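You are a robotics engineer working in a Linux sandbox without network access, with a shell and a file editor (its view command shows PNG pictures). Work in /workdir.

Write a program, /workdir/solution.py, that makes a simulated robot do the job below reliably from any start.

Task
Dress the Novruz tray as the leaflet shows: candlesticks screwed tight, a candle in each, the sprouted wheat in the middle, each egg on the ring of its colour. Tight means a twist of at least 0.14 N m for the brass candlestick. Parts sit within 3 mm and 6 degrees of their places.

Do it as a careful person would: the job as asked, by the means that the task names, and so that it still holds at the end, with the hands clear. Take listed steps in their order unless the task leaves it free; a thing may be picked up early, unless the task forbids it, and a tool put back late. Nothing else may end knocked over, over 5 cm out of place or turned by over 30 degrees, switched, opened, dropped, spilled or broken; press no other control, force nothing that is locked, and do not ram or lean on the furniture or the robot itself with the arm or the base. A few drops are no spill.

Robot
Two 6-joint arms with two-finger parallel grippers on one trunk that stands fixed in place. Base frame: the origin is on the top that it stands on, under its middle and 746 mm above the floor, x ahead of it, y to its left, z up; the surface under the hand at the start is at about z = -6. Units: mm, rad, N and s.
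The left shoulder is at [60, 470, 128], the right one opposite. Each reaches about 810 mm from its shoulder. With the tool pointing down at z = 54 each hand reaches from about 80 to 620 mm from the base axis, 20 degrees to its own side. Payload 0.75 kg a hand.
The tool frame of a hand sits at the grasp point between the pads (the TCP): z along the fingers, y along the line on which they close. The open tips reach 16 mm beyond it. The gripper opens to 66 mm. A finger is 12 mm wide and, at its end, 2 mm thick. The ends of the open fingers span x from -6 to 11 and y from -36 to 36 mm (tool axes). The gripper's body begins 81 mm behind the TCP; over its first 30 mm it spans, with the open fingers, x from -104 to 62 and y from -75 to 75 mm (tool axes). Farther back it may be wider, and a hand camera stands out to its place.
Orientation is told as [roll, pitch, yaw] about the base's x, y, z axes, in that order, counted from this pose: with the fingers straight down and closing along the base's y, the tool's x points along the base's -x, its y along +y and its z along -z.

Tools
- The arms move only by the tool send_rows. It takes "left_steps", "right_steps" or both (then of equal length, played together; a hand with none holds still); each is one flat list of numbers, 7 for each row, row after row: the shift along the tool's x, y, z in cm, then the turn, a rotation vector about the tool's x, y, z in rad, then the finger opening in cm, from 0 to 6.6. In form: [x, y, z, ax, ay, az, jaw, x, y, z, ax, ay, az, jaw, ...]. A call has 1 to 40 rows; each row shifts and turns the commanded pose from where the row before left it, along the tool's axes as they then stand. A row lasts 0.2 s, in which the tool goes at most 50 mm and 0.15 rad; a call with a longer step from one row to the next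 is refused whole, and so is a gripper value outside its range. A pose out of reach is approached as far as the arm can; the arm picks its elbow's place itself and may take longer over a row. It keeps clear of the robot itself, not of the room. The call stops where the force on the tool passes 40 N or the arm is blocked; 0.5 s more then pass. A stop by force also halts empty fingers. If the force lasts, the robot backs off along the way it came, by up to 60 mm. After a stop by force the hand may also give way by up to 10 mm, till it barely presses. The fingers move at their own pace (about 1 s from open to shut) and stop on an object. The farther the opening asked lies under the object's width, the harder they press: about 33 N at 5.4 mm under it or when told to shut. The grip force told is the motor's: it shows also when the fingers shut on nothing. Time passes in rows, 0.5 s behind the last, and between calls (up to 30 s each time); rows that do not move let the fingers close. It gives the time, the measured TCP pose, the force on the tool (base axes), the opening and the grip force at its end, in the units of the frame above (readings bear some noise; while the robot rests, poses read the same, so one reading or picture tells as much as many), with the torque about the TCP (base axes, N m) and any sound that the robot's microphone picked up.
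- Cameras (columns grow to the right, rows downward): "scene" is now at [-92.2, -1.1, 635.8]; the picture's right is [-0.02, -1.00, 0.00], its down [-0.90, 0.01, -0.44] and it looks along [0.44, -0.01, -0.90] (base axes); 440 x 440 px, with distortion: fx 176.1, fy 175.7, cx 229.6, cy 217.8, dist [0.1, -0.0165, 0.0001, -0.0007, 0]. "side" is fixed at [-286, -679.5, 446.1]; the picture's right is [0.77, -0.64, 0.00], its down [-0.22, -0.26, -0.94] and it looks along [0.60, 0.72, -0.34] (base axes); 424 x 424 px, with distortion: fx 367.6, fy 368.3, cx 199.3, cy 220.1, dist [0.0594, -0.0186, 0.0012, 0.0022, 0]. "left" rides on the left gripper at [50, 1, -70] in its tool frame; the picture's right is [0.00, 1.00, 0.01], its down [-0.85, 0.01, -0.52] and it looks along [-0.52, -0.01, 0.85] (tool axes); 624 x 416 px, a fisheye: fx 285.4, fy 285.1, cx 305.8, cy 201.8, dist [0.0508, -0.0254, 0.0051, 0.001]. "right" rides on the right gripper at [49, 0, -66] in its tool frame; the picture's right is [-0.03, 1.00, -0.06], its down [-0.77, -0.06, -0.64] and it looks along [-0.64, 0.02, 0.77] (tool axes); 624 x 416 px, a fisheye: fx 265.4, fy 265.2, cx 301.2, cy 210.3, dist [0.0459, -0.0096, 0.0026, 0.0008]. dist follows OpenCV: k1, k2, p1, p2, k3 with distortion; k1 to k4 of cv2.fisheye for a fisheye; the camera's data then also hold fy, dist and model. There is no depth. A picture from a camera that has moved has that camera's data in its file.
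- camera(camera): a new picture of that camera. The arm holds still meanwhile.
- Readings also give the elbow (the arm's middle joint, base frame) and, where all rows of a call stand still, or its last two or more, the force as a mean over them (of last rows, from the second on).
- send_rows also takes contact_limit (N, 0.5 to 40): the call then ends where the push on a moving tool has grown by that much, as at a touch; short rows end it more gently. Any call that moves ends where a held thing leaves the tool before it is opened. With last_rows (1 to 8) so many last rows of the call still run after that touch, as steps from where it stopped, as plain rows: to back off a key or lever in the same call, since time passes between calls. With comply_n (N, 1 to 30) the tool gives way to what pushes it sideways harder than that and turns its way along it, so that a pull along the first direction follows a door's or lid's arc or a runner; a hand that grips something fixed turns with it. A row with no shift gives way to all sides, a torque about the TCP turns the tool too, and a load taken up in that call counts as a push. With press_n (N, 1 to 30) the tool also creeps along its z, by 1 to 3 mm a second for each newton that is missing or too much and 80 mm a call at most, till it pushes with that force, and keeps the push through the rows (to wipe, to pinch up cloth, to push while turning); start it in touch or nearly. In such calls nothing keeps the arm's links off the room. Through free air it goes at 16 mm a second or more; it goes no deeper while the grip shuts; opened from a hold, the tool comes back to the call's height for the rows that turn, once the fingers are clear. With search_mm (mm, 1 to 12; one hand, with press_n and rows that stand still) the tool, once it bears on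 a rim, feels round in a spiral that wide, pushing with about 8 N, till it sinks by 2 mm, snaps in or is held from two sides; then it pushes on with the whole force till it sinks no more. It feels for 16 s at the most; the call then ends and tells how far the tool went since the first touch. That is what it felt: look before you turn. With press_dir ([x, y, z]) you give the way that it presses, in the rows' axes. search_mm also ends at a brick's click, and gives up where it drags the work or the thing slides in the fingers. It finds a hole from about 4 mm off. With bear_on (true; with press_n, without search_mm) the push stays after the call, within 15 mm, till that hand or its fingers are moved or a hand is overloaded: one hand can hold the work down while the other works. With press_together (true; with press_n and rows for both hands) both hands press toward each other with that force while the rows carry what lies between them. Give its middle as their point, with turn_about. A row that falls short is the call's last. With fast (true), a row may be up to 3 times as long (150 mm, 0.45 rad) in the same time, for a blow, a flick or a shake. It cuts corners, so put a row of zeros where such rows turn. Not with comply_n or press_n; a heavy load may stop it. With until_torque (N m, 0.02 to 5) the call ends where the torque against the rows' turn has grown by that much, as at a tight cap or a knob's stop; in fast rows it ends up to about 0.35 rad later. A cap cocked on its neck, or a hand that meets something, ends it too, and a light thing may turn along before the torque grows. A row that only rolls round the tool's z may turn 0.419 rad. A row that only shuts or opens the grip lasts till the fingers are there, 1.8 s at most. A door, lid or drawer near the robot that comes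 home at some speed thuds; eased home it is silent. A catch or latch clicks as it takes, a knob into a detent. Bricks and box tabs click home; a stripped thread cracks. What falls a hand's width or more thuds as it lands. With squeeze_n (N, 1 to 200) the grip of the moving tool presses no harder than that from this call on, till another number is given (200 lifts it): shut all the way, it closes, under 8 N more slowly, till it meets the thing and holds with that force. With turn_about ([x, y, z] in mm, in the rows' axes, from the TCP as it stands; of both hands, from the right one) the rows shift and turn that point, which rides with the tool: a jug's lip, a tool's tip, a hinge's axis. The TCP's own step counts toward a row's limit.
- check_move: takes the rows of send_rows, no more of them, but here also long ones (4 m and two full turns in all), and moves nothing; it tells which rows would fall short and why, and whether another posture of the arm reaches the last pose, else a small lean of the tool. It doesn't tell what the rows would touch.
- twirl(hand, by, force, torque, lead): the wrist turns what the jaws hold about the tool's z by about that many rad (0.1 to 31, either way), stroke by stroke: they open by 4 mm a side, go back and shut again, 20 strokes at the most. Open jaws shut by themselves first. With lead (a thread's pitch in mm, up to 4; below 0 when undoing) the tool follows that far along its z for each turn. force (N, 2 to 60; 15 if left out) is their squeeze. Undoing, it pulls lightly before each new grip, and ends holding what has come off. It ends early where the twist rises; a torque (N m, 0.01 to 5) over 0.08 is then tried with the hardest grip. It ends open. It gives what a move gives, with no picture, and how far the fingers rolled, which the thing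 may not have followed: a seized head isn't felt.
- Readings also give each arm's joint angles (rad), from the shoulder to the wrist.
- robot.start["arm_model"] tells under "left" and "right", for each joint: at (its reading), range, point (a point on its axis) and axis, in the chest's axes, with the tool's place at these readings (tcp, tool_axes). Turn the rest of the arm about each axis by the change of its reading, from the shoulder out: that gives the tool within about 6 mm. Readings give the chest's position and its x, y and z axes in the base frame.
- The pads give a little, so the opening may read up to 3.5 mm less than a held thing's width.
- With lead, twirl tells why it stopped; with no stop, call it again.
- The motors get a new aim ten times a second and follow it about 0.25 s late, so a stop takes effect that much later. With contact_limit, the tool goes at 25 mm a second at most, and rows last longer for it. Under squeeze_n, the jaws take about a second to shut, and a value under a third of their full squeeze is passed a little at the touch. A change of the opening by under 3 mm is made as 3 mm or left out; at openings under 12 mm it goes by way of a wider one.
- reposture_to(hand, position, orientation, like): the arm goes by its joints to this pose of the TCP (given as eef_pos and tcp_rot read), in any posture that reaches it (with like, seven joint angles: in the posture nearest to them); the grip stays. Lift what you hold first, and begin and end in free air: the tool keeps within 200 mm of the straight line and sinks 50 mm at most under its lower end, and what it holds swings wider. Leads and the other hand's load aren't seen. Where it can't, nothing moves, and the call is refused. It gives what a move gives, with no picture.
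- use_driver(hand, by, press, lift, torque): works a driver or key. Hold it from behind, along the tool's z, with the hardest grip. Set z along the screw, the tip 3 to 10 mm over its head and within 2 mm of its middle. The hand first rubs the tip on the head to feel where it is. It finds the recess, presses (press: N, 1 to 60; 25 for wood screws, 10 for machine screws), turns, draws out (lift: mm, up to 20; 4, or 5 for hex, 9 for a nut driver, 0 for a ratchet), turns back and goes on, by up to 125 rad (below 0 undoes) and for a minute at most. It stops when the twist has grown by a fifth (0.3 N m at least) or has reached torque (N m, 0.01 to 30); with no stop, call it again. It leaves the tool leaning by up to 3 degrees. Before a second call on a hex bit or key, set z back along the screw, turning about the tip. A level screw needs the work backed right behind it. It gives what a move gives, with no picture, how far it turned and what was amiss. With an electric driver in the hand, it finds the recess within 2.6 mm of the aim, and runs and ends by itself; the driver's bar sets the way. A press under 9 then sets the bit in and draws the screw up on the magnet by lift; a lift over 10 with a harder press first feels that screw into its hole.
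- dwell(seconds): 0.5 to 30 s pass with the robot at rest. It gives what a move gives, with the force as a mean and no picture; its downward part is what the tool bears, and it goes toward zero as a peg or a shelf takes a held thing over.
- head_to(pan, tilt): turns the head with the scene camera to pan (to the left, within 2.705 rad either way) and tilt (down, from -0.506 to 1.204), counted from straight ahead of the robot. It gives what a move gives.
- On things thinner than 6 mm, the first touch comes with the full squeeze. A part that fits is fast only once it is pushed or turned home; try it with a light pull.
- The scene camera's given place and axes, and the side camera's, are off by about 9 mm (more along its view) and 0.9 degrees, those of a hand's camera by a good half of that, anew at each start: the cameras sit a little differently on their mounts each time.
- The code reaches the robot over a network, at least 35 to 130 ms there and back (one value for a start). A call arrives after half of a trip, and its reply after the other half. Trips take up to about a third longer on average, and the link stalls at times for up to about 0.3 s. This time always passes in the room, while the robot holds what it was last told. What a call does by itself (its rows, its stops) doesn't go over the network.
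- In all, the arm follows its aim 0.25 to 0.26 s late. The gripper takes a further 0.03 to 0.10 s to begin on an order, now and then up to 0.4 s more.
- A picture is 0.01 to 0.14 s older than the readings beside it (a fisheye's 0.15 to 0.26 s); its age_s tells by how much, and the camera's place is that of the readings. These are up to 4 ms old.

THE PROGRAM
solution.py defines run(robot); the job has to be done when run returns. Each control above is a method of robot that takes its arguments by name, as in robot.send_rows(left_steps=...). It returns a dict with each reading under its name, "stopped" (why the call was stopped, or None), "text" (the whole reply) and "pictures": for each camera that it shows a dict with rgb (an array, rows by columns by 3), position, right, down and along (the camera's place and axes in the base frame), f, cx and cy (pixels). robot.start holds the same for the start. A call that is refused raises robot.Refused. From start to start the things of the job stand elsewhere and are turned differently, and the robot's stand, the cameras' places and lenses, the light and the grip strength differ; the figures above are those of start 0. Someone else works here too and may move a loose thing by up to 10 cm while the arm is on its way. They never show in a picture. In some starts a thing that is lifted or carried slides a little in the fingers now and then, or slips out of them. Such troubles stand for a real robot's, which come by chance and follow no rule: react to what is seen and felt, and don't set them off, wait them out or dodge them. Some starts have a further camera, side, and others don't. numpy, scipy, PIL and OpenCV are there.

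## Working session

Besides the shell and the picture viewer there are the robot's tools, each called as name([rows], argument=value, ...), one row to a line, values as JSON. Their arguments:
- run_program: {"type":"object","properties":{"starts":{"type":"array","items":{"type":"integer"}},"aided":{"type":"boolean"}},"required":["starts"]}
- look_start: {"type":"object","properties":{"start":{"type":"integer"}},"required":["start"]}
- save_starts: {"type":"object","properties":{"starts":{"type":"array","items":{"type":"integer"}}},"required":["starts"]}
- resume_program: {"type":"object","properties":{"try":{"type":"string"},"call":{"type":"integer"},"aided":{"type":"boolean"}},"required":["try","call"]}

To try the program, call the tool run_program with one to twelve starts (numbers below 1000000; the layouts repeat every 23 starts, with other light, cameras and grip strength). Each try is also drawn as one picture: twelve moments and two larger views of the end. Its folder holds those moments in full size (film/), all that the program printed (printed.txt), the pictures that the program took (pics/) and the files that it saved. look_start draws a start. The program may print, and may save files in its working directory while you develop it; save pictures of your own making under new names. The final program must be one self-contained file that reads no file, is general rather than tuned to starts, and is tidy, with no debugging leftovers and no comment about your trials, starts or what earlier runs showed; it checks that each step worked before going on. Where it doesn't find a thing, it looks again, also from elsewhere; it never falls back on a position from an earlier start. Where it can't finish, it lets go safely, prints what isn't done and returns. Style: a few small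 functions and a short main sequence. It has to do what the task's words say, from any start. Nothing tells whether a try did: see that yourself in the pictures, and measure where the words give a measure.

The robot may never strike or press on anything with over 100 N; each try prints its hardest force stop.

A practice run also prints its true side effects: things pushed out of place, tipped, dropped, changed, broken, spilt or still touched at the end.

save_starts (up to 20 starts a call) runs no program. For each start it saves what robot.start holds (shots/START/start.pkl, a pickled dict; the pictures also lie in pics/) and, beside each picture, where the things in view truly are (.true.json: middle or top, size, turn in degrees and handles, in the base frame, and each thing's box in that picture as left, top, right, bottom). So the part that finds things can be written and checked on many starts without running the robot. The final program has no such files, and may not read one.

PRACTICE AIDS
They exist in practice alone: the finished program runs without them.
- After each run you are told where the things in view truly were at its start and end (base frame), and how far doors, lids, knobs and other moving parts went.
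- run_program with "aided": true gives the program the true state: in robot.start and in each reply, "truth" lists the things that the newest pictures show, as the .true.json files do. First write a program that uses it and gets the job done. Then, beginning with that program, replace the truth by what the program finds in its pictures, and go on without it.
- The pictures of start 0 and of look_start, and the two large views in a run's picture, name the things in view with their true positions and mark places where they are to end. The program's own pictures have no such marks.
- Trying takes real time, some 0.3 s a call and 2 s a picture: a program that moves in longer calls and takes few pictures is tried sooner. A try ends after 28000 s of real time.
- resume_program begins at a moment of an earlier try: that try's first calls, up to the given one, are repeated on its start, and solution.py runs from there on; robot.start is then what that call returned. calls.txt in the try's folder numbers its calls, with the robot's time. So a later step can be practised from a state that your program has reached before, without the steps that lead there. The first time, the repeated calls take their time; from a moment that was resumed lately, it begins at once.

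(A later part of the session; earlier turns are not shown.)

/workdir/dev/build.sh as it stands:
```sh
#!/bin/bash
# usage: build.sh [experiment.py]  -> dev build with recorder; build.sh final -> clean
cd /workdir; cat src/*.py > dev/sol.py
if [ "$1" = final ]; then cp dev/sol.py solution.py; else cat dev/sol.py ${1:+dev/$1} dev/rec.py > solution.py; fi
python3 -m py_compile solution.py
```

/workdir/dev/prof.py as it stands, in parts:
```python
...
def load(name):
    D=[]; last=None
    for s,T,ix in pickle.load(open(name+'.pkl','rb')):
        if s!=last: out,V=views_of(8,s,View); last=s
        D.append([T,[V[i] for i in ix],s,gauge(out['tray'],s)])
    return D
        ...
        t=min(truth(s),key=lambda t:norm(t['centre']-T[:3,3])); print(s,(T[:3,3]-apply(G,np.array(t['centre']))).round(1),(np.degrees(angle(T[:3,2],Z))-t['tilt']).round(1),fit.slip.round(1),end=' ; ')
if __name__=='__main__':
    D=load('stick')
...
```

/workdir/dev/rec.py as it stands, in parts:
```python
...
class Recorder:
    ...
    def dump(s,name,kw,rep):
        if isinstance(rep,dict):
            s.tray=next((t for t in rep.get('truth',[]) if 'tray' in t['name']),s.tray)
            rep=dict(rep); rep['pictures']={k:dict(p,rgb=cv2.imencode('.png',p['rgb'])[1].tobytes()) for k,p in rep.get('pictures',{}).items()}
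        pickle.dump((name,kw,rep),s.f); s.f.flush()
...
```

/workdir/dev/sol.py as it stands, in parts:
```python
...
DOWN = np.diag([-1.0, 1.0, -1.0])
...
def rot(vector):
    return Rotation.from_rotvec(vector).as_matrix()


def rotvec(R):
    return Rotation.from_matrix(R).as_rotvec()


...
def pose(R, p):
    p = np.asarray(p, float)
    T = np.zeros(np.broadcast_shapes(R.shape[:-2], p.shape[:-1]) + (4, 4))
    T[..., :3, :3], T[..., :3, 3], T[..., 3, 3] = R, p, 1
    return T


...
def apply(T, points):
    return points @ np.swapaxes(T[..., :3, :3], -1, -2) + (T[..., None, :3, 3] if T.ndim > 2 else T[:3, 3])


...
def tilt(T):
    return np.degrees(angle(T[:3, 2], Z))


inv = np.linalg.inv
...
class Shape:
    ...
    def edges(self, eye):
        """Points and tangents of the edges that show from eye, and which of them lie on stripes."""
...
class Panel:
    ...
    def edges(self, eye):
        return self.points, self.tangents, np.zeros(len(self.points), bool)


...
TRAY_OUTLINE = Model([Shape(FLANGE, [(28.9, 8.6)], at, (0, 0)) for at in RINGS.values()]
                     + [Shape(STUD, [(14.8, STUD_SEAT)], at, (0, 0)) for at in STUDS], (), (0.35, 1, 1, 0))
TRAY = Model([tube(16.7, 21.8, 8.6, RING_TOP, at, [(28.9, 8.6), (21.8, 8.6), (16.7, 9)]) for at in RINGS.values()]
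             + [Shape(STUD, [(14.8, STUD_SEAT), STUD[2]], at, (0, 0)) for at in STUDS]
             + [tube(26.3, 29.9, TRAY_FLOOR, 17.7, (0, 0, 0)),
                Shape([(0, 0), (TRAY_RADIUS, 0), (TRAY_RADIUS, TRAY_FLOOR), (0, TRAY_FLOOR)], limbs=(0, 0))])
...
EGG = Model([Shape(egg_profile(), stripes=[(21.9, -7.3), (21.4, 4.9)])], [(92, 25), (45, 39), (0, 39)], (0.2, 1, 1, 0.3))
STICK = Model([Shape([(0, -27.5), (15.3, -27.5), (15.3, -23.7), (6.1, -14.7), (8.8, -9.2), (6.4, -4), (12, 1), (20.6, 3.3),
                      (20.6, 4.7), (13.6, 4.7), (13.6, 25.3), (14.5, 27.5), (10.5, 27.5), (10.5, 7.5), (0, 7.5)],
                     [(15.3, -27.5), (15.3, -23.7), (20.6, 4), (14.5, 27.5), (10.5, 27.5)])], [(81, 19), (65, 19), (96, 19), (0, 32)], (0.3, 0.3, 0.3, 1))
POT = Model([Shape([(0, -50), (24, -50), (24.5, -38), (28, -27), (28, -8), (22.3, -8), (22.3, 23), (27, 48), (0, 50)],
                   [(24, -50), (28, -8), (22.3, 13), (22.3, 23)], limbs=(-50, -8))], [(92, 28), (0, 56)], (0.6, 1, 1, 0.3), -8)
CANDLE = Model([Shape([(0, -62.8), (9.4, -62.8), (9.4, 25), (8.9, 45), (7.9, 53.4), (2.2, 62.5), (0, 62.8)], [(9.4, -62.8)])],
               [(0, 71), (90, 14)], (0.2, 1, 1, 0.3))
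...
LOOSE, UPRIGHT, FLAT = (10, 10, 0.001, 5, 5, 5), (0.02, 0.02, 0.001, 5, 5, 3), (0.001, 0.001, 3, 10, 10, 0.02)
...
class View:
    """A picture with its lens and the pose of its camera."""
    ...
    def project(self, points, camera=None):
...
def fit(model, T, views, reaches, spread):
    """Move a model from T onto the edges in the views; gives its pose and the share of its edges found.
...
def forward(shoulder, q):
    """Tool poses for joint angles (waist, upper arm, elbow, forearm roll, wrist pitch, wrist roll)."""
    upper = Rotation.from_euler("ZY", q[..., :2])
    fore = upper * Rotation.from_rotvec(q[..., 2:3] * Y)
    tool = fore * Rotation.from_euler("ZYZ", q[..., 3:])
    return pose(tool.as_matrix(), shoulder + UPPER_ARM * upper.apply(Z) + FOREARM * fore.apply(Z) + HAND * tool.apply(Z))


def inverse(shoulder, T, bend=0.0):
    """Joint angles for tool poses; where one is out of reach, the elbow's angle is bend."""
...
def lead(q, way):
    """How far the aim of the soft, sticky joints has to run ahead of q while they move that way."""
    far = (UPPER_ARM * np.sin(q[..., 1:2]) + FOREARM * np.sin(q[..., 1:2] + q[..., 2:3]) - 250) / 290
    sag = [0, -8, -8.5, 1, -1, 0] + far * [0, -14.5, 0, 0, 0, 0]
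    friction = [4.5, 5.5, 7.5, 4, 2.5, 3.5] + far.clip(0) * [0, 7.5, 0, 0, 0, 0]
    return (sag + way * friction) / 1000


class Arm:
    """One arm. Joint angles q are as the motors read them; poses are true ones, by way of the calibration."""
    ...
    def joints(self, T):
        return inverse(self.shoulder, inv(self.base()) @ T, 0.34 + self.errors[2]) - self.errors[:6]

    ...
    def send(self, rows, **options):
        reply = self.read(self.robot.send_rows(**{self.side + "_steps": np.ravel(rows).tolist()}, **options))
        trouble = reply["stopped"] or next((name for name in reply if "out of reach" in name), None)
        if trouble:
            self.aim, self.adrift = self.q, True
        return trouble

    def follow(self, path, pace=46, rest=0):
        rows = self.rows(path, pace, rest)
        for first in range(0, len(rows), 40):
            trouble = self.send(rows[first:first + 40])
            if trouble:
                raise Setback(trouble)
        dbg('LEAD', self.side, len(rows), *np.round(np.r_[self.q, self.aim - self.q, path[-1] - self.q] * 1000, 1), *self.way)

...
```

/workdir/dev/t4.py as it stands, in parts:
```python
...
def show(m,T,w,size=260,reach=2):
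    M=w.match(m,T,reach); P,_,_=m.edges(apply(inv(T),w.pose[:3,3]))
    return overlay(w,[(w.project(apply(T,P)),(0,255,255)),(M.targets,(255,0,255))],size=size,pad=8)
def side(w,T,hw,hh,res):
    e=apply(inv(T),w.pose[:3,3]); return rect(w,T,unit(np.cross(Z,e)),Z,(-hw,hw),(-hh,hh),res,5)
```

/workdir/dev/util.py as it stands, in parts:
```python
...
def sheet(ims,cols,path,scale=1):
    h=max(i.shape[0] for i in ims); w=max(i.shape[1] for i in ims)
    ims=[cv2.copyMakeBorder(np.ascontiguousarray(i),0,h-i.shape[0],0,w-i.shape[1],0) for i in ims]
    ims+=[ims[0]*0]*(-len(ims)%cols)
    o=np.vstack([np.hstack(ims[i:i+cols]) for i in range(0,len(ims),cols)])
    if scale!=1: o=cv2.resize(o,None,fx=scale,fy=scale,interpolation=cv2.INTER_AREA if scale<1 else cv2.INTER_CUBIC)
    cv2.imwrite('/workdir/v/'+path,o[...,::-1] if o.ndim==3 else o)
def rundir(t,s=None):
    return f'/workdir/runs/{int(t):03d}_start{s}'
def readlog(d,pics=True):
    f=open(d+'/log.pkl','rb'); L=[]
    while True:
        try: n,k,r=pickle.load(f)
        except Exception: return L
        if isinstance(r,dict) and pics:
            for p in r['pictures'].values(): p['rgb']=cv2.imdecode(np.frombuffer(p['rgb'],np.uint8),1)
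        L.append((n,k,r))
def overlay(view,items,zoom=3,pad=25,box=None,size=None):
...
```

View /workdir/start0/pics/000_scene.png

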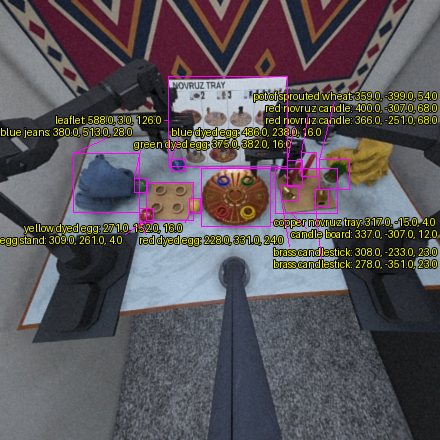

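```bash
cd /workdir/dev && cat > shots.py <<'E'
"usage: shots.py RUN START a b [name]  -> v/a.png with the fits of these calls"
import sys; from t4 import *
def load_shots(d):
    f=open(d+'/shots.pkl','rb'); S=[]
    while True:
        try: S.append(pickle.load(f))
        except Exception: return S
def model_of(name): return TRAY if name=='tray' else STICK if 'stick' in name else EGG if 'egg' in name else POT if 'wheat' in name else CANDLE
def getview(L,c,P):
    v=View(list(L[c][2]['pictures'].values())[0]); v.pose=P; v.call=c; return v
if __name__=='__main__':
    d=rundir(*sys.argv[1:3]); L=readlog(d); a,b=int(sys.argv[3]),int(sys.argv[4]); ims=[]
    for n,name,T,vs in load_shots(d):
        if a<=n<=b and (len(sys.argv)<6 or sys.argv[5] in name):
            for c,P,tool in vs:
                v=getview(L,c,P); m=model_of(name)
                im=show(m,T,v,300); cv2.putText(im,f'{c} {name}',(2,12),0,.45,(255,255,255)); ims.append(im)
                if os.environ.get('RAW'): ims.append(overlay(v,[],size=300,pad=8,box=v.project(apply(T,list(m.edges(apply(inv(T),P[:3,3])))[0]))))
    sheet(ims,4,'a.png')
E
RAW=1 python3 shots.py 10 15 170 184
```

```text
(no output)
```

View /workdir/v/a.png

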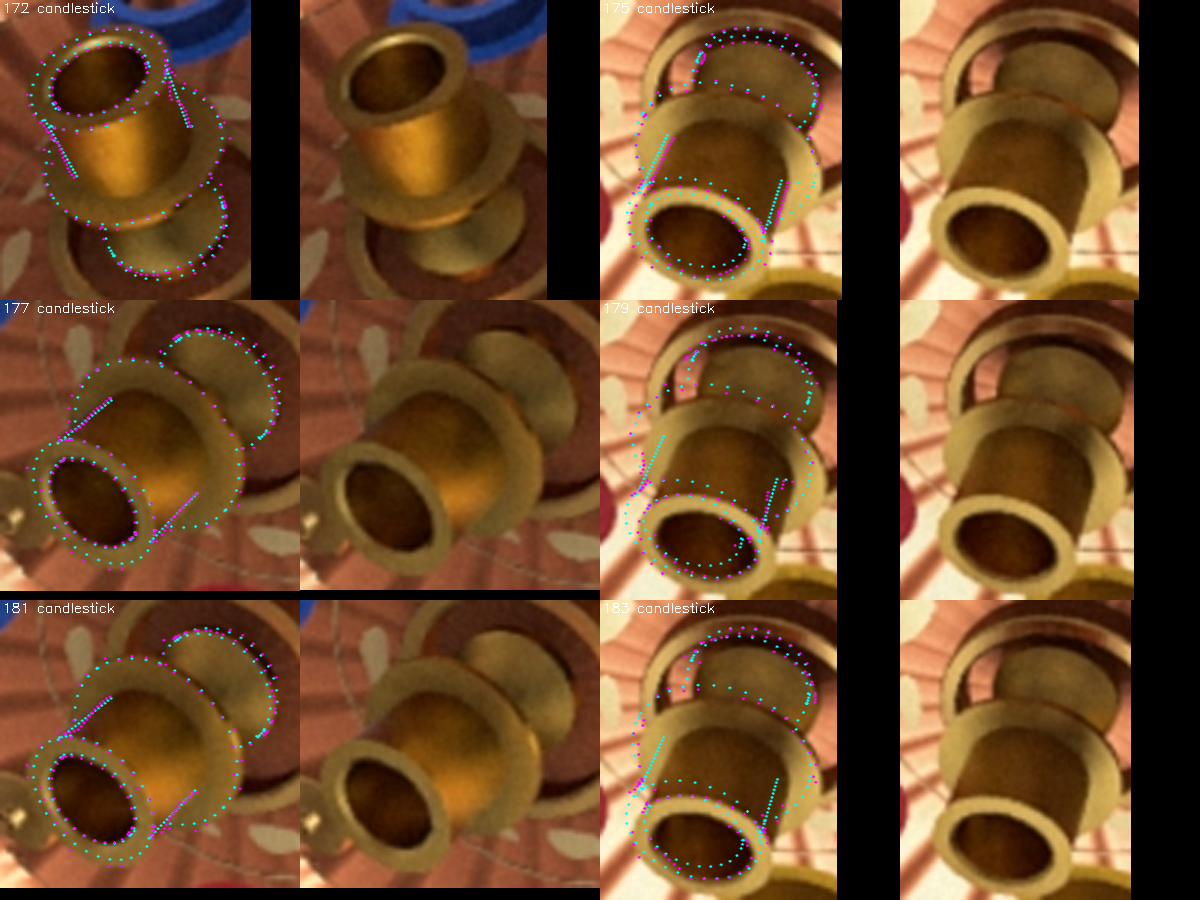

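```bash
cd /workdir/dev && cat > t18.py <<'E'
from shots import *
d=rundir(10,15); L=readlog(d); ck=pickle.load(open(d+'/ck170.pkl','rb')); tray=ck['things'][0]['pose']; A=ck['arms'][1]
print(np.degrees(A['errors'][:6]),A['errors'][6:])
for n,name,T,vs in load_shots(d):
    for c,P,tool in vs:
        if name=='tray': continue
        v=getview(L,c,P); k=c
        while 'right_joint angles' not in L[k][2]: k-=1
        q=inverse(A['shoulder'],View(v.lens).pose@inv(A['mount']))
        Tt,_=fit(TRAY_OUTLINE,tray,[v],(12,8,6,4),FLAT); Tt,s=fit(TRAY,Tt,[v],(4,3,2,1.5),FLAT)
        T6,s6=fit(TRAY,Tt,[v],(4,3,2,1.5),(3,3,3,10,10,10))
        tr=[t for t in L[c][2]['truth'] if 'tray' in t['name']]
        print(c,q,np.array(L[k][2]['right_joint angles']),Tt[:3,3],round(s,2),T6[:3,3],round(tilt(T6),2),round(s6,2),tr and (tr[0]['centre'],tr[0]['yaw']),v.lens['age_s'])
E
python3 t18.py
```

```text
[-1.46  0.37 -0.15  3.32  1.5   0.59] [ 0.23 -0.32 -0.    0.45 -3.04  0.01  0.19 -0.1  -0.04 -0.36 -4.41 -0.06]
67 [ 1.11  0.3   1.65 -0.01  1.41  0.56] [ 1.11  0.1   0.    1.84 -0.01  1.41  0.56] [264.32  -0.32  -2.68] 0.88 [264.36  -0.26  -2.75] 0.04 0.88 ([266.0, 1.0, 8.0], -98.0) 0.219
69 [0.91 0.66 1.33 0.19 1.77 0.94] [0.91 0.46 0.   1.52 0.19 1.77 0.94] [264.76  -0.12  -2.67] 0.85 [264.84  -0.46  -1.87] 0.47 0.88 ([266.0, 1.0, 8.0], -98.0) 0.238
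71 [ 0.77  0.1   2.23  0.66  0.83 -1.43] [ 0.77 -0.1   0.    2.42  0.66  0.83 -1.43] [265.56   2.52  -2.67] 0.65 [265.68   0.34  -1.31] 0.6 0.61 ([266.0, 1.0, 8.0], -98.0) 0.212
76 [ 0.8   0.05  2.21  0.58  0.88 -1.31] [ 0.8  -0.14  0.    2.41  0.58  0.88 -1.31] [264.29  -5.81  -2.67] 0.39 [265.01 -23.29   1.28] 1.93 0.42 ([266.0, 1.0, 8.0], -98.0) 0.22
78 [ 1.51  0.57  1.7  -1.14  1.09 -1.03] [ 1.51  0.37  0.    1.9  -1.15  1.09 -1.03] [264.87   0.07  -2.66] 0.79 [264.81  -0.01  -2.42] 0.15 0.79 ([266.0, 1.0, 8.0], -98.0) 0.235
91 [ 1.65  0.22  2.15 -1.42  0.77 -0.34] [ 1.65  0.02  0.    2.34 -1.42  0.77 -0.34] [264.91   0.55  -2.66] 0.7 [264.72   0.09  -2.14] 0.09 0.7 ([266.0, 1.0, 8.0], -98.0) 0.211
95 [ 1.35  0.95  0.65 -0.45  1.93  1.38] [ 1.35  0.76  0.    0.85 -0.45  1.93  1.38] [262.25  -2.63  -2.72] 0.46 [264.07  -2.52  -4.54] 0.73 0.77 ([266.0, 1.0, 8.0], -98.0) 0.229
97 [ 1.35  0.79  1.18 -0.61  1.42 -1.08] [ 1.35  0.59  0.    1.37 -0.61  1.42 -1.08] [264.69  -0.52  -2.67] 0.79 [264.71  -0.56  -2.59] 0.12 0.79 ([266.0, 1.0, 8.0], -98.0) 0.222
103 [ 1.34  0.82  1.09 -0.59  1.51 -1.07] [ 1.34  0.63  0.    1.28 -0.59  1.51 -1.07] [264.62   0.22  -2.61] 0.62 [264.45  -0.1   -1.6 ] 0.13 0.73 ([266.0, 1.0, 8.0], -98.0) 0.233
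105 [ 0.78  0.72  1.37  0.74  1.4  -2.15] [ 0.78  0.52  0.    1.57  0.74  1.4  -2.15] [264.04   1.24  -2.61] 0.52 [264.57   0.28  -1.81] 0.17 0.63 ([266.0, 1.0, 8.0], -98.0) 0.232
119 [0.71 0.77 1.12 0.57 1.65 2.36] [0.71 0.57 0.   1.32 0.57 1.65 2.36] [264.03  -4.26  -2.71] 0.63 [263.43  -4.12  -4.13] 0.24 0.79 ([265.0, -1.0, 8.0], -98.0) 0.242
121 [ 1.38  0.78  0.92 -0.44  1.73  1.9 ] [ 1.38  0.59  0.    1.12 -0.44  1.73  1.9 ] [263.92  -2.35  -2.67] 0.83 [263.58  -2.18  -1.88] 0.5 0.82 ([265.0, -1.0, 8.0], -98.0) 0.227
123 [1.03 0.29 2.14 1.66 0.29 1.09] [1.03 0.09 0.   2.33 1.67 0.29 1.08] [263.99  -1.74  -2.6 ] 0.84 [263.96  -1.94  -2.26] 0.06 0.86 ([265.0, -1.0, 8.0], -98.0) 0.228
132 [1.03 0.26 2.12 1.52 0.29 1.24] [1.03 0.07 0.   2.32 1.52 0.29 1.23] [264.51  -1.75  -2.57] 0.73 [264.41  -2.16  -1.81] 0.19 0.83 ([265.0, -1.0, 8.0], -98.0) 0.242
134 [ 1.39  0.49  1.63 -0.77  0.99  1.74] [ 1.39  0.3   0.    1.82 -0.77  0.99  1.74] [262.52  -2.63  -2.7 ] 0.57 [262.54  -2.53  -2.62] 0.34 0.59 ([265.0, -1.0, 8.0], -98.0) 0.226
148 [ 1.43  0.36  1.6  -0.59  1.14  1.61] [ 1.43  0.16  0.    1.8  -0.59  1.14  1.61] [263.65  -2.25  -2.69] 0.72 [263.63  -2.24  -2.8 ] 0.35 0.74 ([265.0, -1.0, 8.0], -98.0) 0.213
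151 [ 1.25  1.03  0.49 -0.24  2.07  2.72] [ 1.25  0.83  0.    0.68 -0.24  2.07  2.72] [263.46  -2.95  -2.65] 0.82 [263.55  -2.78  -2.27] 0.11 0.82 ([265.0, -1.0, 8.0], -98.0) 0.221
153 [0.89 0.51 1.36 0.19 1.27 1.86] [0.89 0.31 0.   1.56 0.19 1.27 1.86] [263.87  -1.82  -2.65] 0.8 [263.94  -1.8   -1.95] 0.44 0.81 ([265.0, -1.0, 8.0], -98.0) 0.23
155 [ 1.18  0.32  1.65 -0.3   0.94  1.73] [ 1.18  0.12  0.    1.85 -0.3   0.94  1.72] [263.99  -1.74  -2.66] 0.71 [263.25  -2.14  -1.47] 0.3 0.73 ([265.0, -1.0, 8.0], -98.0) 0.236
157 [ 0.82  0.89  1.    0.43  1.62 -2.65] [ 0.82  0.7   0.    1.2   0.43  1.62 -2.65] [262.58  -2.06  -2.62] 0.59 [263.21  -2.43  -2.11] 0.19 0.66 ([265.0, -1.0, 8.0], -98.0) 0.233
162 [ 0.84  0.85  1.02  0.42  1.58 -2.63] [ 0.84  0.65  0.    1.22  0.42  1.58 -2.63] [260.62  -0.57  -2.63] 0.38 [262.87  -2.15  -0.7 ] 0.31 0.65 ([265.0, -1.0, 8.0], -98.0) 0.237
164 [ 1.48  0.74  1.3  -0.91  1.13 -1.32] [ 1.48  0.54  0.    1.5  -0.92  1.13 -1.32] [263.71  -2.11  -2.67] 0.76 [263.69  -2.1   -2.67] 0.12 0.76 ([265.0, -1.0, 8.0], -98.0) 0.239
172 [ 1.6   0.36  2.03 -1.65  0.66 -0.73] [ 1.6   0.16  0.    2.23 -1.65  0.66 -0.73] [263.25  -1.31  -2.67] 0.78 [263.2   -1.37  -2.55] 0.09 0.79 ([265.0, -1.0, 8.0], -98.0) 0.215
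175 [ 0.93  1.02  0.52  0.44  1.8  -2.61] [ 0.93  0.82  0.    0.72  0.44  1.8  -2.61] [263.28  -2.05  -2.64] 0.77 [263.61  -1.93  -2.1 ] 0.3 0.8 ([265.0, -1.0, 8.0], -98.0) 0.224
177 [ 1.17  0.27  1.79  0.06  0.43 -1.41] [ 1.17  0.08  0.    1.99  0.05  0.43 -1.41] [263.62  -0.78  -2.6 ] 0.72 [263.72  -1.3   -1.79] 0.15 0.82 ([265.0, -1.0, 8.0], -98.0) 0.212
179 [ 0.93  1.04  0.48  0.44  1.81 -2.6 ] [ 0.93  0.85  0.    0.67  0.44  1.81 -2.6 ] [263.03  -2.82  -2.64] 0.78 [263.34  -2.72  -2.17] 0.26 0.79 ([265.0, -1.0, 8.0], -98.0) 0.211
181 [ 1.18  0.28  1.79  0.04  0.43 -1.39] [ 1.18  0.08  0.    1.98  0.04  0.43 -1.39] [263.77  -1.39  -2.61] 0.78 [263.82  -1.8   -2.04] 0.12 0.84 ([265.0, -1.0, 8.0], -98.0) 0.233
183 [ 0.93  1.06  0.45  0.45  1.82 -2.59] [ 0.93  0.86  0.    0.65  0.45  1.82 -2.59] [263.07  -2.4   -2.64] 0.76 [263.52  -2.23  -1.94] 0.33 0.79 ([265.0, -1.0, 8.0], -98.0) 0.219
185 [ 1.36  0.16  1.8  -0.2   1.25 -1.27] [ 1.36 -0.03  0.    1.99 -0.2   1.25 -1.26] [263.31  -2.07  -2.67] 0.82 [263.25  -2.17  -2.55] 0.03 0.83 ([265.0, -1.0, 8.0], -98.0) 0.23
187 [ 1.93  0.22  2.05 -0.79  1.24 -0.88] [ 1.93  0.02  0.    2.24 -0.79  1.24 -0.88] [263.26  -2.19  -2.68] 0.83 [263.48  -1.94  -2.88] 0.1 0.84 ([265.0, -1.0, 8.0], -98.0) 0.212
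192 [ 0.88  0.61  1.23 -0.35  1.44 -1.2 ] [ 0.88  0.41  0.    1.42 -0.35  1.44 -1.2 ] [264.57  -3.55  -2.68] 0.85 [264.45  -3.23  -3.29] 0.24 0.85 ([265.0, -1.0, 8.0], -98.0) 0.215
194 [ 0.35  0.53  1.39  0.35  1.31 -0.43] [ 0.35  0.33  0.    1.58  0.35  1.31 -0.43] [263.5   -1.27  -2.67] 0.73 [263.86  -2.03  -2.01] 0.24 0.75 ([265.0, -1.0, 8.0], -98.0) 0.21
196 [ 0.75  0.74  1.22 -0.16  1.51 -2.29] [ 0.75  0.54  0.    1.42 -0.16  1.51 -2.29] [264.7   -2.95  -2.68] 0.25 [264.02  -2.15  -2.96] 0.64 0.25 ([265.0, -1.0, 8.0], -98.0) 0.231
201 [ 0.75  0.69  1.27 -0.19  1.5  -2.3 ] [ 0.75  0.5   0.    1.46 -0.19  1.5  -2.3 ] [262.27  -1.79  -2.67] 0.62 [262.92  -2.89  -2.1 ] 0.05 0.69 ([265.0, -1.0, 8.0], -98.0) 0.235
203 [ 1.14  0.55  1.49 -0.11  0.92  0.33] [ 1.13  0.36  0.    1.69 -0.11  0.93  0.33] [263.66  -1.28  -2.62] 0.65 [263.76  -1.69  -2.07] 0.21 0.7 ([265.0, -1.0, 8.0], -98.0) 0.22
217 [1.09 0.34 1.54 0.03 1.11 2.58] [1.09 0.14 0.   1.73 0.03 1.1  2.58] [263.68  -2.51  -2.66] 0.85 [263.7   -2.66  -2.78] 0.49 0.86 ([265.0, 0.0, 8.0], -98.0) 0.23
219 [0.78 0.58 1.31 0.45 1.43 2.33] [0.78 0.39 0.   1.5  0.46 1.43 2.33] [263.37  -1.79  -2.66] 0.84 [263.51  -1.76  -2.1 ] 0.47 0.83 ([265.0, 0.0, 8.0], -98.0) 0.229
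222 [1.07 0.8  0.82 0.01 1.63 2.12] [1.07 0.6  0.   1.02 0.01 1.63 2.12] [263.61  -2.43  -2.65] 0.85 [263.68  -2.36  -2.46] 0.28 0.86 ([265.0, 0.0, 8.0], -98.0) 0.235
224 [0.78 0.54 1.4  0.52 1.18 1.6 ] [0.78 0.35 0.   1.59 0.52 1.18 1.59] [263.26  -1.3   -2.63] 0.82 [263.37  -1.42  -2.11] 0.28 0.83 ([265.0, 0.0, 8.0], -98.0) 0.234
227 [ 1.19  0.45  1.69 -0.34  0.54 -2.6 ] [ 1.19  0.26  0.    1.89 -0.34  0.54 -2.6 ] [263.83  -1.71  -2.6 ] 0.76 [263.84  -1.87  -2.08] 0.16 0.79 ([265.0, 0.0, 8.0], -98.0) 0.23
232 [ 1.19  0.45  1.65 -0.29  0.63 -2.65] [ 1.19  0.25  0.    1.85 -0.29  0.62 -2.65] [263.98  -1.99  -2.58] 0.7 [264.04  -2.23  -1.76] 0.16 0.78 ([265.0, 0.0, 8.0], -98.0) 0.234
234 [ 0.88  0.69  1.34  0.97  1.13 -1.9 ] [ 0.89  0.5   0.    1.54  0.97  1.13 -1.9 ] [262.4   -0.41  -2.63] 0.49 [263.04  -1.32  -1.49] 0.25 0.69 ([265.0, 0.0, 8.0], -98.0) 0.209
```

```bash
cd /workdir/dev && cat > t19.py <<'E'
from shots import *
d=rundir(10,15); L=readlog(d); ck=pickle.load(open(d+'/ck170.pkl','rb')); tray=ck['things'][0]['pose']
V=[]
for n,name,T,vs in load_shots(d):
    if 170<n<184:
      for c,P,tool in vs:
        v=getview(L,c,P); T6,s6=fit(TRAY,tray,[v],(6,4,3,2,1.5),(3,3,3,10,10,10)); v.raw=P; v.pose=tray@inv(T6)@P; V.append(v)
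      T0=T
print([t for t in L[172][2]['truth'] if 'stick' in t['name']])
T0=T0.copy(); T0[:3,3]=[265.7,0.8,30.3]
T,s=fit(STICK,T0,V,(10,8,6,4,3,2,2),UPRIGHT); print(T[:3,3],s,fit.slip)
for v in V:
    Tv,s=fit(STICK,T,[v],(8,6,4,3,2,2),UPRIGHT); print(v.call,Tv[:3,3],s,v.pose[:3,3]-T[:3,3])
sheet([show(STICK,T,v,400) for v in V[:3]]+[side(v,T,40,40,0.2) for v in V[:3]],3,'a.png')
E
python3 t19.py; cat prof.py
```

```text
[{'name': 'brass candlestick', 'centre': [267.0, 2.0, 32.0], 'size': [40.0, 40.0, 52.0], 'yaw': 145.0, 'tilt': 0, 'foot_top_z': [6.0, 58.0]}, {'name': 'brass candlestick', 'centre': [401.0, -225.0, 18.0], 'size': [40.0, 40.0, 52.0], 'yaw': -7.0, 'tilt': 81, 'foot_top_z': [-6.0, 42.0]}]
[265.24   0.91  31.05] 0.6126829268292683 [ 0.01  0.33 -0.07  0.01  0.1  -0.05 -0.09 -0.07  0.09 -0.16 -0.06 -0.03]
172 [263.63  -0.48  32.7 ] 0.611764705882353 [-87.06 -88.6  130.25]
175 [267.46   0.83  33.35] 0.7588235294117647 [119.79  -2.74 130.17]
177 [265.16  -0.21  32.13] 0.5906432748538012 [   1.68 -119.94  126.01]
179 [267.43   1.    33.33] 0.75 [122.28   1.47 127.82]
181 [265.29  -0.39  32.13] 0.5176470588235295 [   0.5  -118.42  125.23]
183 [267.72   0.99  33.38] 0.7309941520467836 [122.07   3.79 127.42]
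from t4 import *
def refine(make,prof,data,free,rounds=4,show_=True):
    "data: list of [T, views]; free: (n,2) prior sd in mm"
    prof=np.array(prof,float); free=np.array(free,float).ravel()
    for it in range(rounds):
        m=make(prof); A=0;b=0; Q=[]
        u=np.arange(0,len(prof)-1+1e-9,.01); dense=blend(u,np.arange(len(prof)),prof); tree=cKDTree(dense)
        for d in data:
            d[0],q=fit(m,d[0],d[1],(4,3,2,2),(10,10,1e-3,5,5,5)); T=d[0]; Q.append(q); sl=fit.slip.reshape(-1,2); J=[];r=[]
            for k,w in enumerate(d[1]):
                M=w.match(m,T,2,sl[k]); P=M.points; r0=M.misses(T); r.append(r0+M.across@sl[k])
                ui=u[tree.query(np.c_[norm(P[:,:2]),P[:,2]])[1]]; B=np.clip(1-abs(ui[:,None]-np.arange(len(prof))),0,1)
                f=lambda dP:np.sum((w.project(apply(T,P+.01*dP))-w.project(apply(T,P)))*M.across,1)*100
                Jp=(B[:,:,None]*np.c_[f(unit(P*[1,1,0])),f(Z)][:,None]).reshape(len(P),-1)
                S=np.zeros((len(P),sl.size)); S[:,2*k:2*k+2]=M.across
                J.append(np.c_[Jp,np.array([(M.misses(T@nudge(e*.01))-r0)*100 for e in np.eye(6)]).T,S])
            J=np.vstack(J); r=np.concatenate(r); W=1/(.16+r**2); n=prof.size; pr=np.r_[np.zeros(n),.01,.01,1e6,.04,.04,.04,[1/.12**2]*sl.size]
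            H=J.T*W@J+np.diag(pr); g=J.T*W@r+pr*np.r_[np.zeros(n+6),sl.ravel()]; K=H[:n,n:]@inv(H[n:,n:]); A=A+H[:n,:n]-K@H[n:,:n]; b=b+g[:n]-K@g[n:]
        prof-=1.5*np.linalg.solve(A+np.diag(30/(free**2+1e-9)),b).reshape(-1,2)
    print(np.mean(Q).round(3),np.round(Q,2)); print([tuple(p) for p in prof.round(1).tolist()]); return prof
def load(name):
    D=[]; last=None
    for s,T,ix in pickle.load(open(name+'.pkl','rb')):
        if s!=last: out,V=views_of(8,s,View); last=s
        D.append([T,[V[i] for i in ix],s,gauge(out['tray'],s)])
    return D
def report(D,m):
    for T,vs,s,G in D:
        T,q=fit(m,T,vs,(3,2,2),(10,10,1e-3,5,5,5))
        t=min(truth(s),key=lambda t:norm(t['centre']-T[:3,3])); print(s,(T[:3,3]-apply(G,np.array(t['centre']))).round(1),(np.degrees(angle(T[:3,2],Z))-t['tilt']).round(1),fit.slip.round(1),end=' ; ')
if __name__=='__main__':
    D=load('stick')
    p=[(0,-27.5),(16,-27.5),(16,-24.5),(6,-14.5),(8.3,-9),(6.5,-4),(13,2.5),(21,2.5),(21,4.5),(14,4.5),(14,25.5),(15,27.5),(11.5,27.5),(10.5,7.5),(0,7.5)]
    fr=np.ones((15,2)); fr[[0,13,14]]=0; fr[[6,9],1]=0
    def make(p):
        p=p.copy(); p[0,1]=p[1,1]; p[6,1]=p[7,1]; p[9,1]=p[8,1]; return Model([Shape(p,p[[1,2,7,8,11,12]])],(),STICK.weights)
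    p=refine(make,p,D,fr,6); report(D,make(p))
    ims=[]
    for T,vs,s,G in D:
        for w in vs:
            e=apply(inv(T),w.pose[:3,3])
            if abs(unit(e)[2])<.1 or unit(e)[2]>.6: ims.append(side(w,T,26,34,.2))
    sheet(ims[:12],6,'a.png')
```

View /workdir/v/a.png

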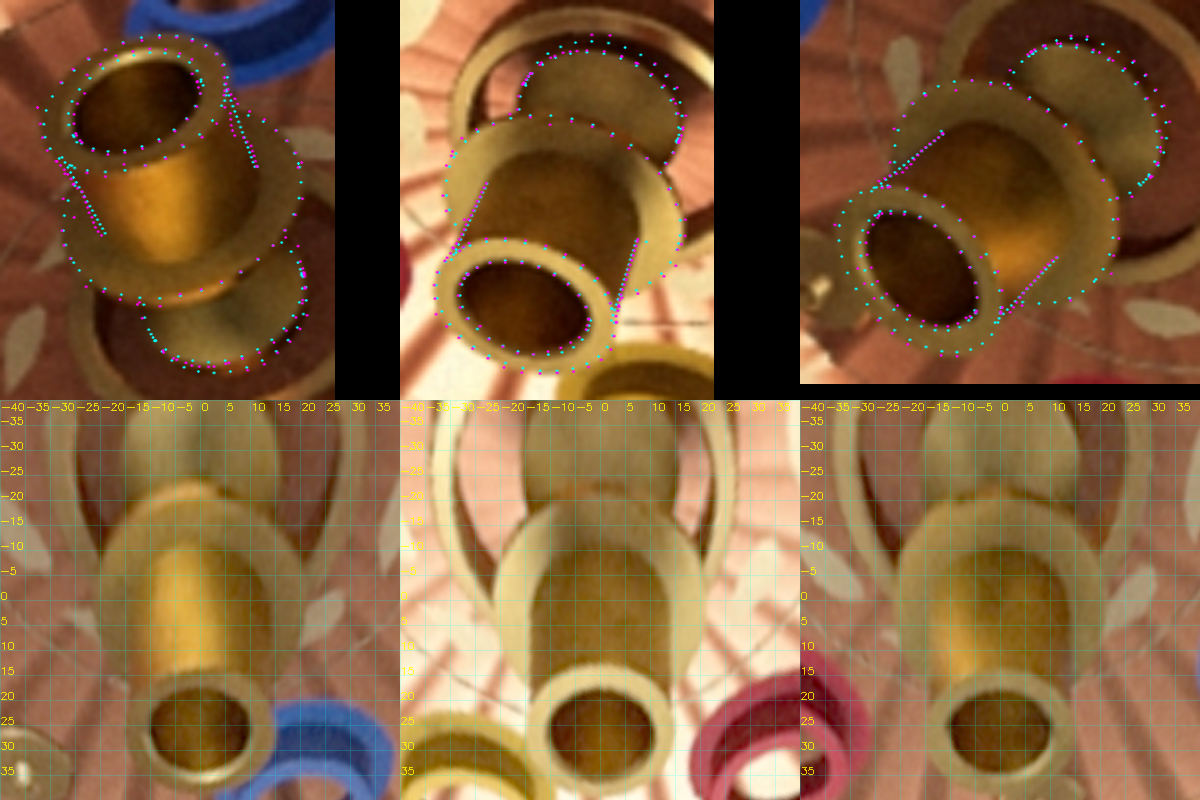

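```bash
cd /workdir && python3 - <<'E'
import numpy as np,re
np.set_printoptions(precision=1,suppress=True,linewidth=200,sign=' ')
prev=None
for l in open('runs/010_start15/lead.txt'):
    if 'LEAD' not in l: continue
    n=int(l[1:].split()[0]); w=l.split('LEAD')[1].split(); v=np.array(w[2:],float); q,lead,e,way=v[:6],v[6:12],v[12:18],v[18:]
    if prev is not None and w[0]=='right' and 69<n<170:
        dq=q-prev[0]; da=q+lead-prev[0]-prev[1]
        f=lambda a:' '.join('%5.1f'%x for x in np.clip(a,-99,99))
        if abs(dq).max()<200: print('%3d'%n,w[1].rjust(2),'daim',f(da),'| dq',f(dq),'| aim-q',f(lead),'| err',f(e))
    prev=q,lead
E
```

```text
 72  4 daim  29.5  27.9  10.5 -23.7 -32.1  30.9 | dq  21.5  17.4   9.7 -13.6 -33.0  23.3 | aim-q   6.8  -4.4  -2.1  -8.1   0.4  10.7 | err   2.3  -2.0  -1.1  -5.1   3.9   7.2
 73  4 daim  11.7  42.8  31.7  56.1 -59.1 -65.4 | dq  10.2  42.6  29.5  48.3 -57.4 -57.6 | aim-q   8.3  -4.2   0.1  -0.3  -1.3   2.9 | err   2.2  -0.6   1.8  -1.7  -0.5   1.3
 75  5 daim   1.2 -99.0 -70.0 -99.0  99.0  99.0 | dq   2.5 -99.0 -55.5 -99.0  99.0  99.0 | aim-q   7.0 -21.3 -14.4   2.9   3.3   5.6 | err  -0.7  -6.2   1.1  10.7  -0.6  -3.9
 79  4 daim -15.2  23.2  15.0 -16.4 -34.5  47.1 | dq  -1.8  14.2  14.2 -24.0 -25.2  39.1 | aim-q  -5.8  -0.6  -0.3   0.5  -8.7  12.1 | err  -1.3   5.4   0.7   3.6  -5.3   8.5
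 80  2 daim  -0.9   3.7   0.4  10.5  -3.7   5.9 | dq  -4.2   0.5   2.1  -6.1  -3.0  13.6 | aim-q  -2.5   2.6  -2.0  17.1  -9.4   4.4 | err   2.9   4.8  -1.5   9.6  -2.2  -5.1
 81  3 daim  11.0   3.4  -1.0   6.8  -1.5 -10.5 | dq  -0.3   1.0   0.6  -3.5  -0.8   0.4 | aim-q   8.8   5.0  -3.6  27.4 -10.1  -6.5 | err   3.2   3.8  -2.1  13.2  -1.4  -5.5
 82  3 daim   2.2   2.8 -16.4   9.3  -1.0  -3.9 | dq  -3.4   1.5  -9.7  15.1   3.1 -12.2 | aim-q  14.4   6.3 -10.3  21.6 -14.2   1.8 | err   6.6   2.4   7.7  -1.9  -4.5   6.7
 83  3 daim   4.6   1.6  20.3  -9.3  -3.2  11.8 | dq   0.7   0.9   2.5  -7.1  -1.4   3.7 | aim-q  18.3   7.0   7.5  19.4 -16.0   9.9 | err   5.9   1.5   5.1   5.2  -3.2   3.1
 84  3 daim   4.2   1.0   3.6  10.7  -2.2   2.0 | dq   0.5  -0.5   2.4  -4.1  -0.8   6.5 | aim-q  22.0   8.5   8.7  34.2 -17.4   5.4 | err   5.4   1.9   2.7   9.2  -2.3  -3.5
 98  4 daim  -7.0  46.1 -55.5  18.9  34.8  35.8 | dq  -7.6  49.4 -49.7  14.6  33.1  28.8 | aim-q  -5.9  -6.3 -16.2  -1.6   5.6   4.4 | err  -1.4   2.4  -0.2  -6.6   4.1   0.9
 99  5 daim  -0.5  26.8  34.3 -15.0 -40.0  24.4 | dq  -3.7  25.9  25.5 -12.8 -39.0  28.3 | aim-q  -2.7  -5.4  -7.4  -3.8   4.6   0.5 | err   2.8   1.6  -6.2   3.8   5.3  -3.7
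100  3 daim  11.0   1.2 -19.4  10.6   8.7  -9.7 | dq   0.3   6.8 -16.1   9.9  12.6  -8.1 | aim-q   8.0 -11.0 -10.7  -3.1   0.7  -1.1 | err   2.5  -5.2   9.8  -6.1  -7.4   4.3
102  6 daim   0.9 -76.0 -49.8   4.9  90.6 -52.9 | dq   2.1 -47.0 -48.7   6.1  86.2 -48.2 | aim-q   6.8 -40.0 -11.8  -4.3   5.1  -5.8 | err  -0.5  -6.2   1.9  -3.0   2.2  -3.4
106  4 daim  11.6  20.9  11.5   6.8 -24.2 -24.9 | dq   0.3  15.6   9.7   8.4 -17.3 -19.5 | aim-q   7.9  -1.5  -2.8   9.9  -1.3 -10.6 | err   3.3   6.1  -1.9   5.0   2.2  -7.1
107  3 daim   2.3   4.2 -16.4   3.5   6.6  -4.9 | dq   0.1   3.1  -3.2   3.4   4.1  -9.0 | aim-q  10.1  -0.4 -16.0  10.0   1.2  -6.5 | err   3.2   3.0   1.3   1.6  -1.9   1.9
108  2 daim   2.3   2.1   1.0   1.2  -6.4   8.2 | dq   1.0   3.6  -3.9   5.7  -0.9   1.3 | aim-q  11.4  -1.9 -11.1   5.5  -4.3   0.4 | err   2.2  -0.7   5.2  -4.1  -1.0   0.5
109  3 daim   1.6  -0.4  18.6 -10.9  -0.7   0.4 | dq  -1.0  -1.1   3.2   3.5  -2.7   0.8 | aim-q  14.0  -1.2   4.3  -8.9  -2.3   0.0 | err   3.3   0.5   2.0  -7.6   1.7  -0.2
110  2 daim   2.2   0.3   1.5  -5.3   6.2  -0.1 | dq   0.3   0.5  -1.0  -0.7   1.4  -0.7 | aim-q  15.9  -1.4   6.8 -13.5   2.5   0.6 | err   2.9  -0.0   3.0  -6.9   0.4   0.5
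111  2 daim   2.1  -0.1   2.1  -4.8   0.2   0.4 | dq   0.0  -0.4   0.7   0.0  -0.3  -0.2 | aim-q  18.0  -1.1   8.2 -18.3   3.0   1.2 | err   2.9   0.4   2.3  -6.9   0.6   0.7
124  3 daim   6.7  27.9  -0.2  73.5  -4.7 -71.5 | dq   0.4  26.3   9.1  99.0   3.2 -99.0 | aim-q  -3.1  -2.2  -6.2 -15.7   0.1  19.5 | err   1.4   1.1  -5.2 -20.7  -1.4  23.0
125  4 daim   0.8  56.4   8.0  99.0  21.7 -99.0 | dq  -0.2  57.8   1.9  99.0  16.0 -99.0 | aim-q  -2.1  -3.6  -0.1   8.9   5.8  -8.4 | err   1.5  -1.0   4.5  18.4   5.3 -21.0
126  1 daim   1.1  -0.8   3.2  12.9   3.6 -14.7 | dq  -0.7   0.5  -0.3   0.8   1.5   0.2 | aim-q  -0.3  -4.9   3.4  21.0   7.9 -23.3 | err   2.2  -1.6   4.8  17.6   3.7 -21.2
127  3 daim  10.6 -13.8   3.4  12.3   2.6 -14.9 | dq   6.3   0.1  10.3  45.1   5.4 -41.1 | aim-q   4.0 -18.8  -3.5 -11.8   5.1   2.9 | err  -4.1  -1.6  -5.4 -27.5  -1.7  19.9
128  3 daim -12.0  -1.2 -18.8 -27.2  -6.1  20.9 | dq  -2.1   0.1  -8.8 -27.6  -0.9  15.3 | aim-q  -5.9 -20.1 -13.5 -11.4  -0.1   8.5 | err  -2.0  -1.8   3.4   0.1  -0.8   4.6
135  4 daim -24.5  -0.5  36.1  27.3 -52.6  14.4 | dq  -9.2   0.1  25.8  18.4 -42.7  12.7 | aim-q -13.1  -6.3   4.2   5.8 -14.1  -0.9 | err  -8.6  -0.3   5.2   0.8 -10.6  -4.4
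136  2 daim  -6.1  -0.2   3.6   0.5  -7.4 -10.1 | dq  -4.0  -3.8   4.2   4.1 -10.5 -12.8 | aim-q -15.2  -2.7   3.6   2.2 -11.0   1.8 | err  -4.6   3.6   1.0  -3.4  -0.1   8.4
137  2 daim  -3.2   2.5   0.7 -10.4  -0.1  12.9 | dq  -0.2   0.0  -0.1   0.0  -0.2  -0.2 | aim-q -18.2  -0.2   4.4  -8.2 -10.9  14.9 | err  -4.4   3.5   1.1  -3.4   0.1   8.6
138  2 daim  -3.1   2.4   0.9  -2.3   0.1   6.0 | dq  -1.4   0.3  -0.3  -0.3  -0.2   9.7 | aim-q -19.9   1.9   5.6 -10.2 -10.6  11.2 | err  -3.0   3.2   1.5  -3.0   0.3  -1.1
139  2 daim  -2.0   2.3   1.0  -2.2   0.2  -0.8 | dq  -2.3   0.0   1.3  -2.7  -4.5   1.1 | aim-q -19.6   4.2   5.3  -9.7  -5.9   9.3 | err  -0.7   3.2   0.1  -0.4   4.8  -2.2
140  2 daim  -0.5   2.3   0.0  -0.2   8.4  -8.5 | dq  -0.5   1.8   0.4 -10.8  -0.2   4.6 | aim-q -19.6   4.7   4.9   0.9   2.7  -3.8 | err  -0.2   1.4  -0.3  10.4   5.0  -6.8
145  6 daim  -7.1 -35.2 -98.3  51.5  99.0  19.4 | dq -27.7 -14.3 -82.1  55.8  96.8  14.0 | aim-q   1.0 -16.2 -11.3  -3.4   5.9   1.6 | err  20.5  -1.0  -1.3  -9.1   4.8   3.3
146  6 daim  86.4 -99.0  34.2  99.0  99.0 -99.0 | dq  83.6 -99.0  18.6  99.0  99.0 -99.0 | aim-q   3.8 -17.5   4.3   3.1  -0.7  -5.7 | err   8.8  -0.3   1.5  -2.4  -2.0  -3.3
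158  5 daim  17.5 -51.8  57.7 -22.9 -89.9  -2.4 | dq   5.6 -27.0  61.3 -23.0 -90.7 -10.3 | aim-q   7.4 -35.6   0.3   1.2  -2.4  -1.8 | err   2.9  -2.1   1.3   4.2   1.1   1.7
159  5 daim   8.2  55.3   4.5  13.6 -33.5 -10.1 | dq   8.7  25.6   8.7   7.4 -36.1  -8.4 | aim-q   6.9  -5.9  -3.9   7.4   0.2  -3.5 | err   0.4   4.5  -3.9  -0.6   2.9  -1.1
161  6 daim   0.3 -75.4 -64.3   1.2  92.6  50.0 | dq   3.8 -46.9 -50.9   1.1  90.3  43.7 | aim-q   3.4 -34.4 -17.3   7.5   2.5   2.8 | err  -3.4  -2.4   0.5  -0.1  -1.9  -1.1
165  4 daim   6.1  24.1  31.8 -60.3 -37.6  89.7 | dq   3.2  25.8  27.8 -54.6 -33.1  81.4 | aim-q   6.4 -13.3   3.3 -11.9  -3.1   8.9 | err   1.9  -5.5   4.3  -8.9   0.4   5.4
166  4 daim   1.4 -26.2   3.1  -6.1   0.3   3.8 | dq   3.1  -1.8   9.0 -10.9  -2.8  13.4 | aim-q   4.7 -37.7  -2.6  -7.1  -0.0  -0.7 | err  -1.2  -3.7  -4.6   2.1   3.1  -8.0
167  3 daim  -0.8  -2.5 -18.3   9.4   7.2 -12.5 | dq  -0.5  -0.2 -11.6   6.5  11.0  -9.4 | aim-q   4.4 -40.0  -9.3  -4.2  -3.8  -3.8 | err  -0.6  -3.4   6.9  -4.5  -7.8   1.5
168  5 daim  -0.4  37.3  27.5 -20.7 -25.4  30.2 | dq   0.7   4.1  16.8 -16.8 -22.8  19.6 | aim-q   3.3  -6.8   1.4  -8.1  -6.4   6.8 | err  -1.3   9.8  -2.2   2.7   0.0   4.1
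```

```bash
cd /workdir && cat > dev/exp5.py <<'E'
def run(robot):
    import pickle
    arm=Arm(robot,'right'); out=[]; rng=np.random.default_rng(0)
    def go(aims,tag):
        T=forward(arm.shoulder,np.vstack([arm.aim,aims])); st=inv(T[:-1])@T[1:]
        arm.aim=np.array(aims[-1]); arm.send(np.c_[st[:,:3,3]/10,rotvec(st[:,:3,:3]),np.full(len(st),6.6)])
        out.append((tag,arm.aim.copy(),arm.q.copy(),REC.t))
    for p,R in [((260,-60,170),DOWN),((400,-120,170),rot([0,-0.3,0])@DOWN),((200,-300,190),rot([0.5,0,0])@DOWN)]:
        q=arm.joints(pose(R,p)); arm.follow([q]); q=arm.aim.copy(); out.append(('arrive',q,arm.q.copy(),REC.t))
        for k in range(3): go([q],'wait')
        for k in [*range(3,31,3),*range(27,-31,-3),*range(-27,1,3)]: go([q+k/1000],'stair')
        for s in (1,-1):
            go([q+s*0.02,q+s*0.04,q+s*0.06],'away'); go([q+s*0.06],'wait')
            go([q+s*0.04,q+s*0.02,q],'back'); go([q],'wait'); go([q],'wait')
            go([q+s*0.02,q+s*0.04,q+s*0.06],'away')
            go([q+s*k/1000 for k in (45,30,20,12,7,4,2,0)],'slow'); go([q],'wait')
            go([q+s*k/1000 for k in (25,25,-20,-20,15,15,-11,-11,8,8,-5,-5,3,3,0)],'dither'); go([q],'wait')
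    pickle.dump(out,open('out.pkl','wb'))
E
dev/build.sh exp5.py
```

```text
(no output)
```

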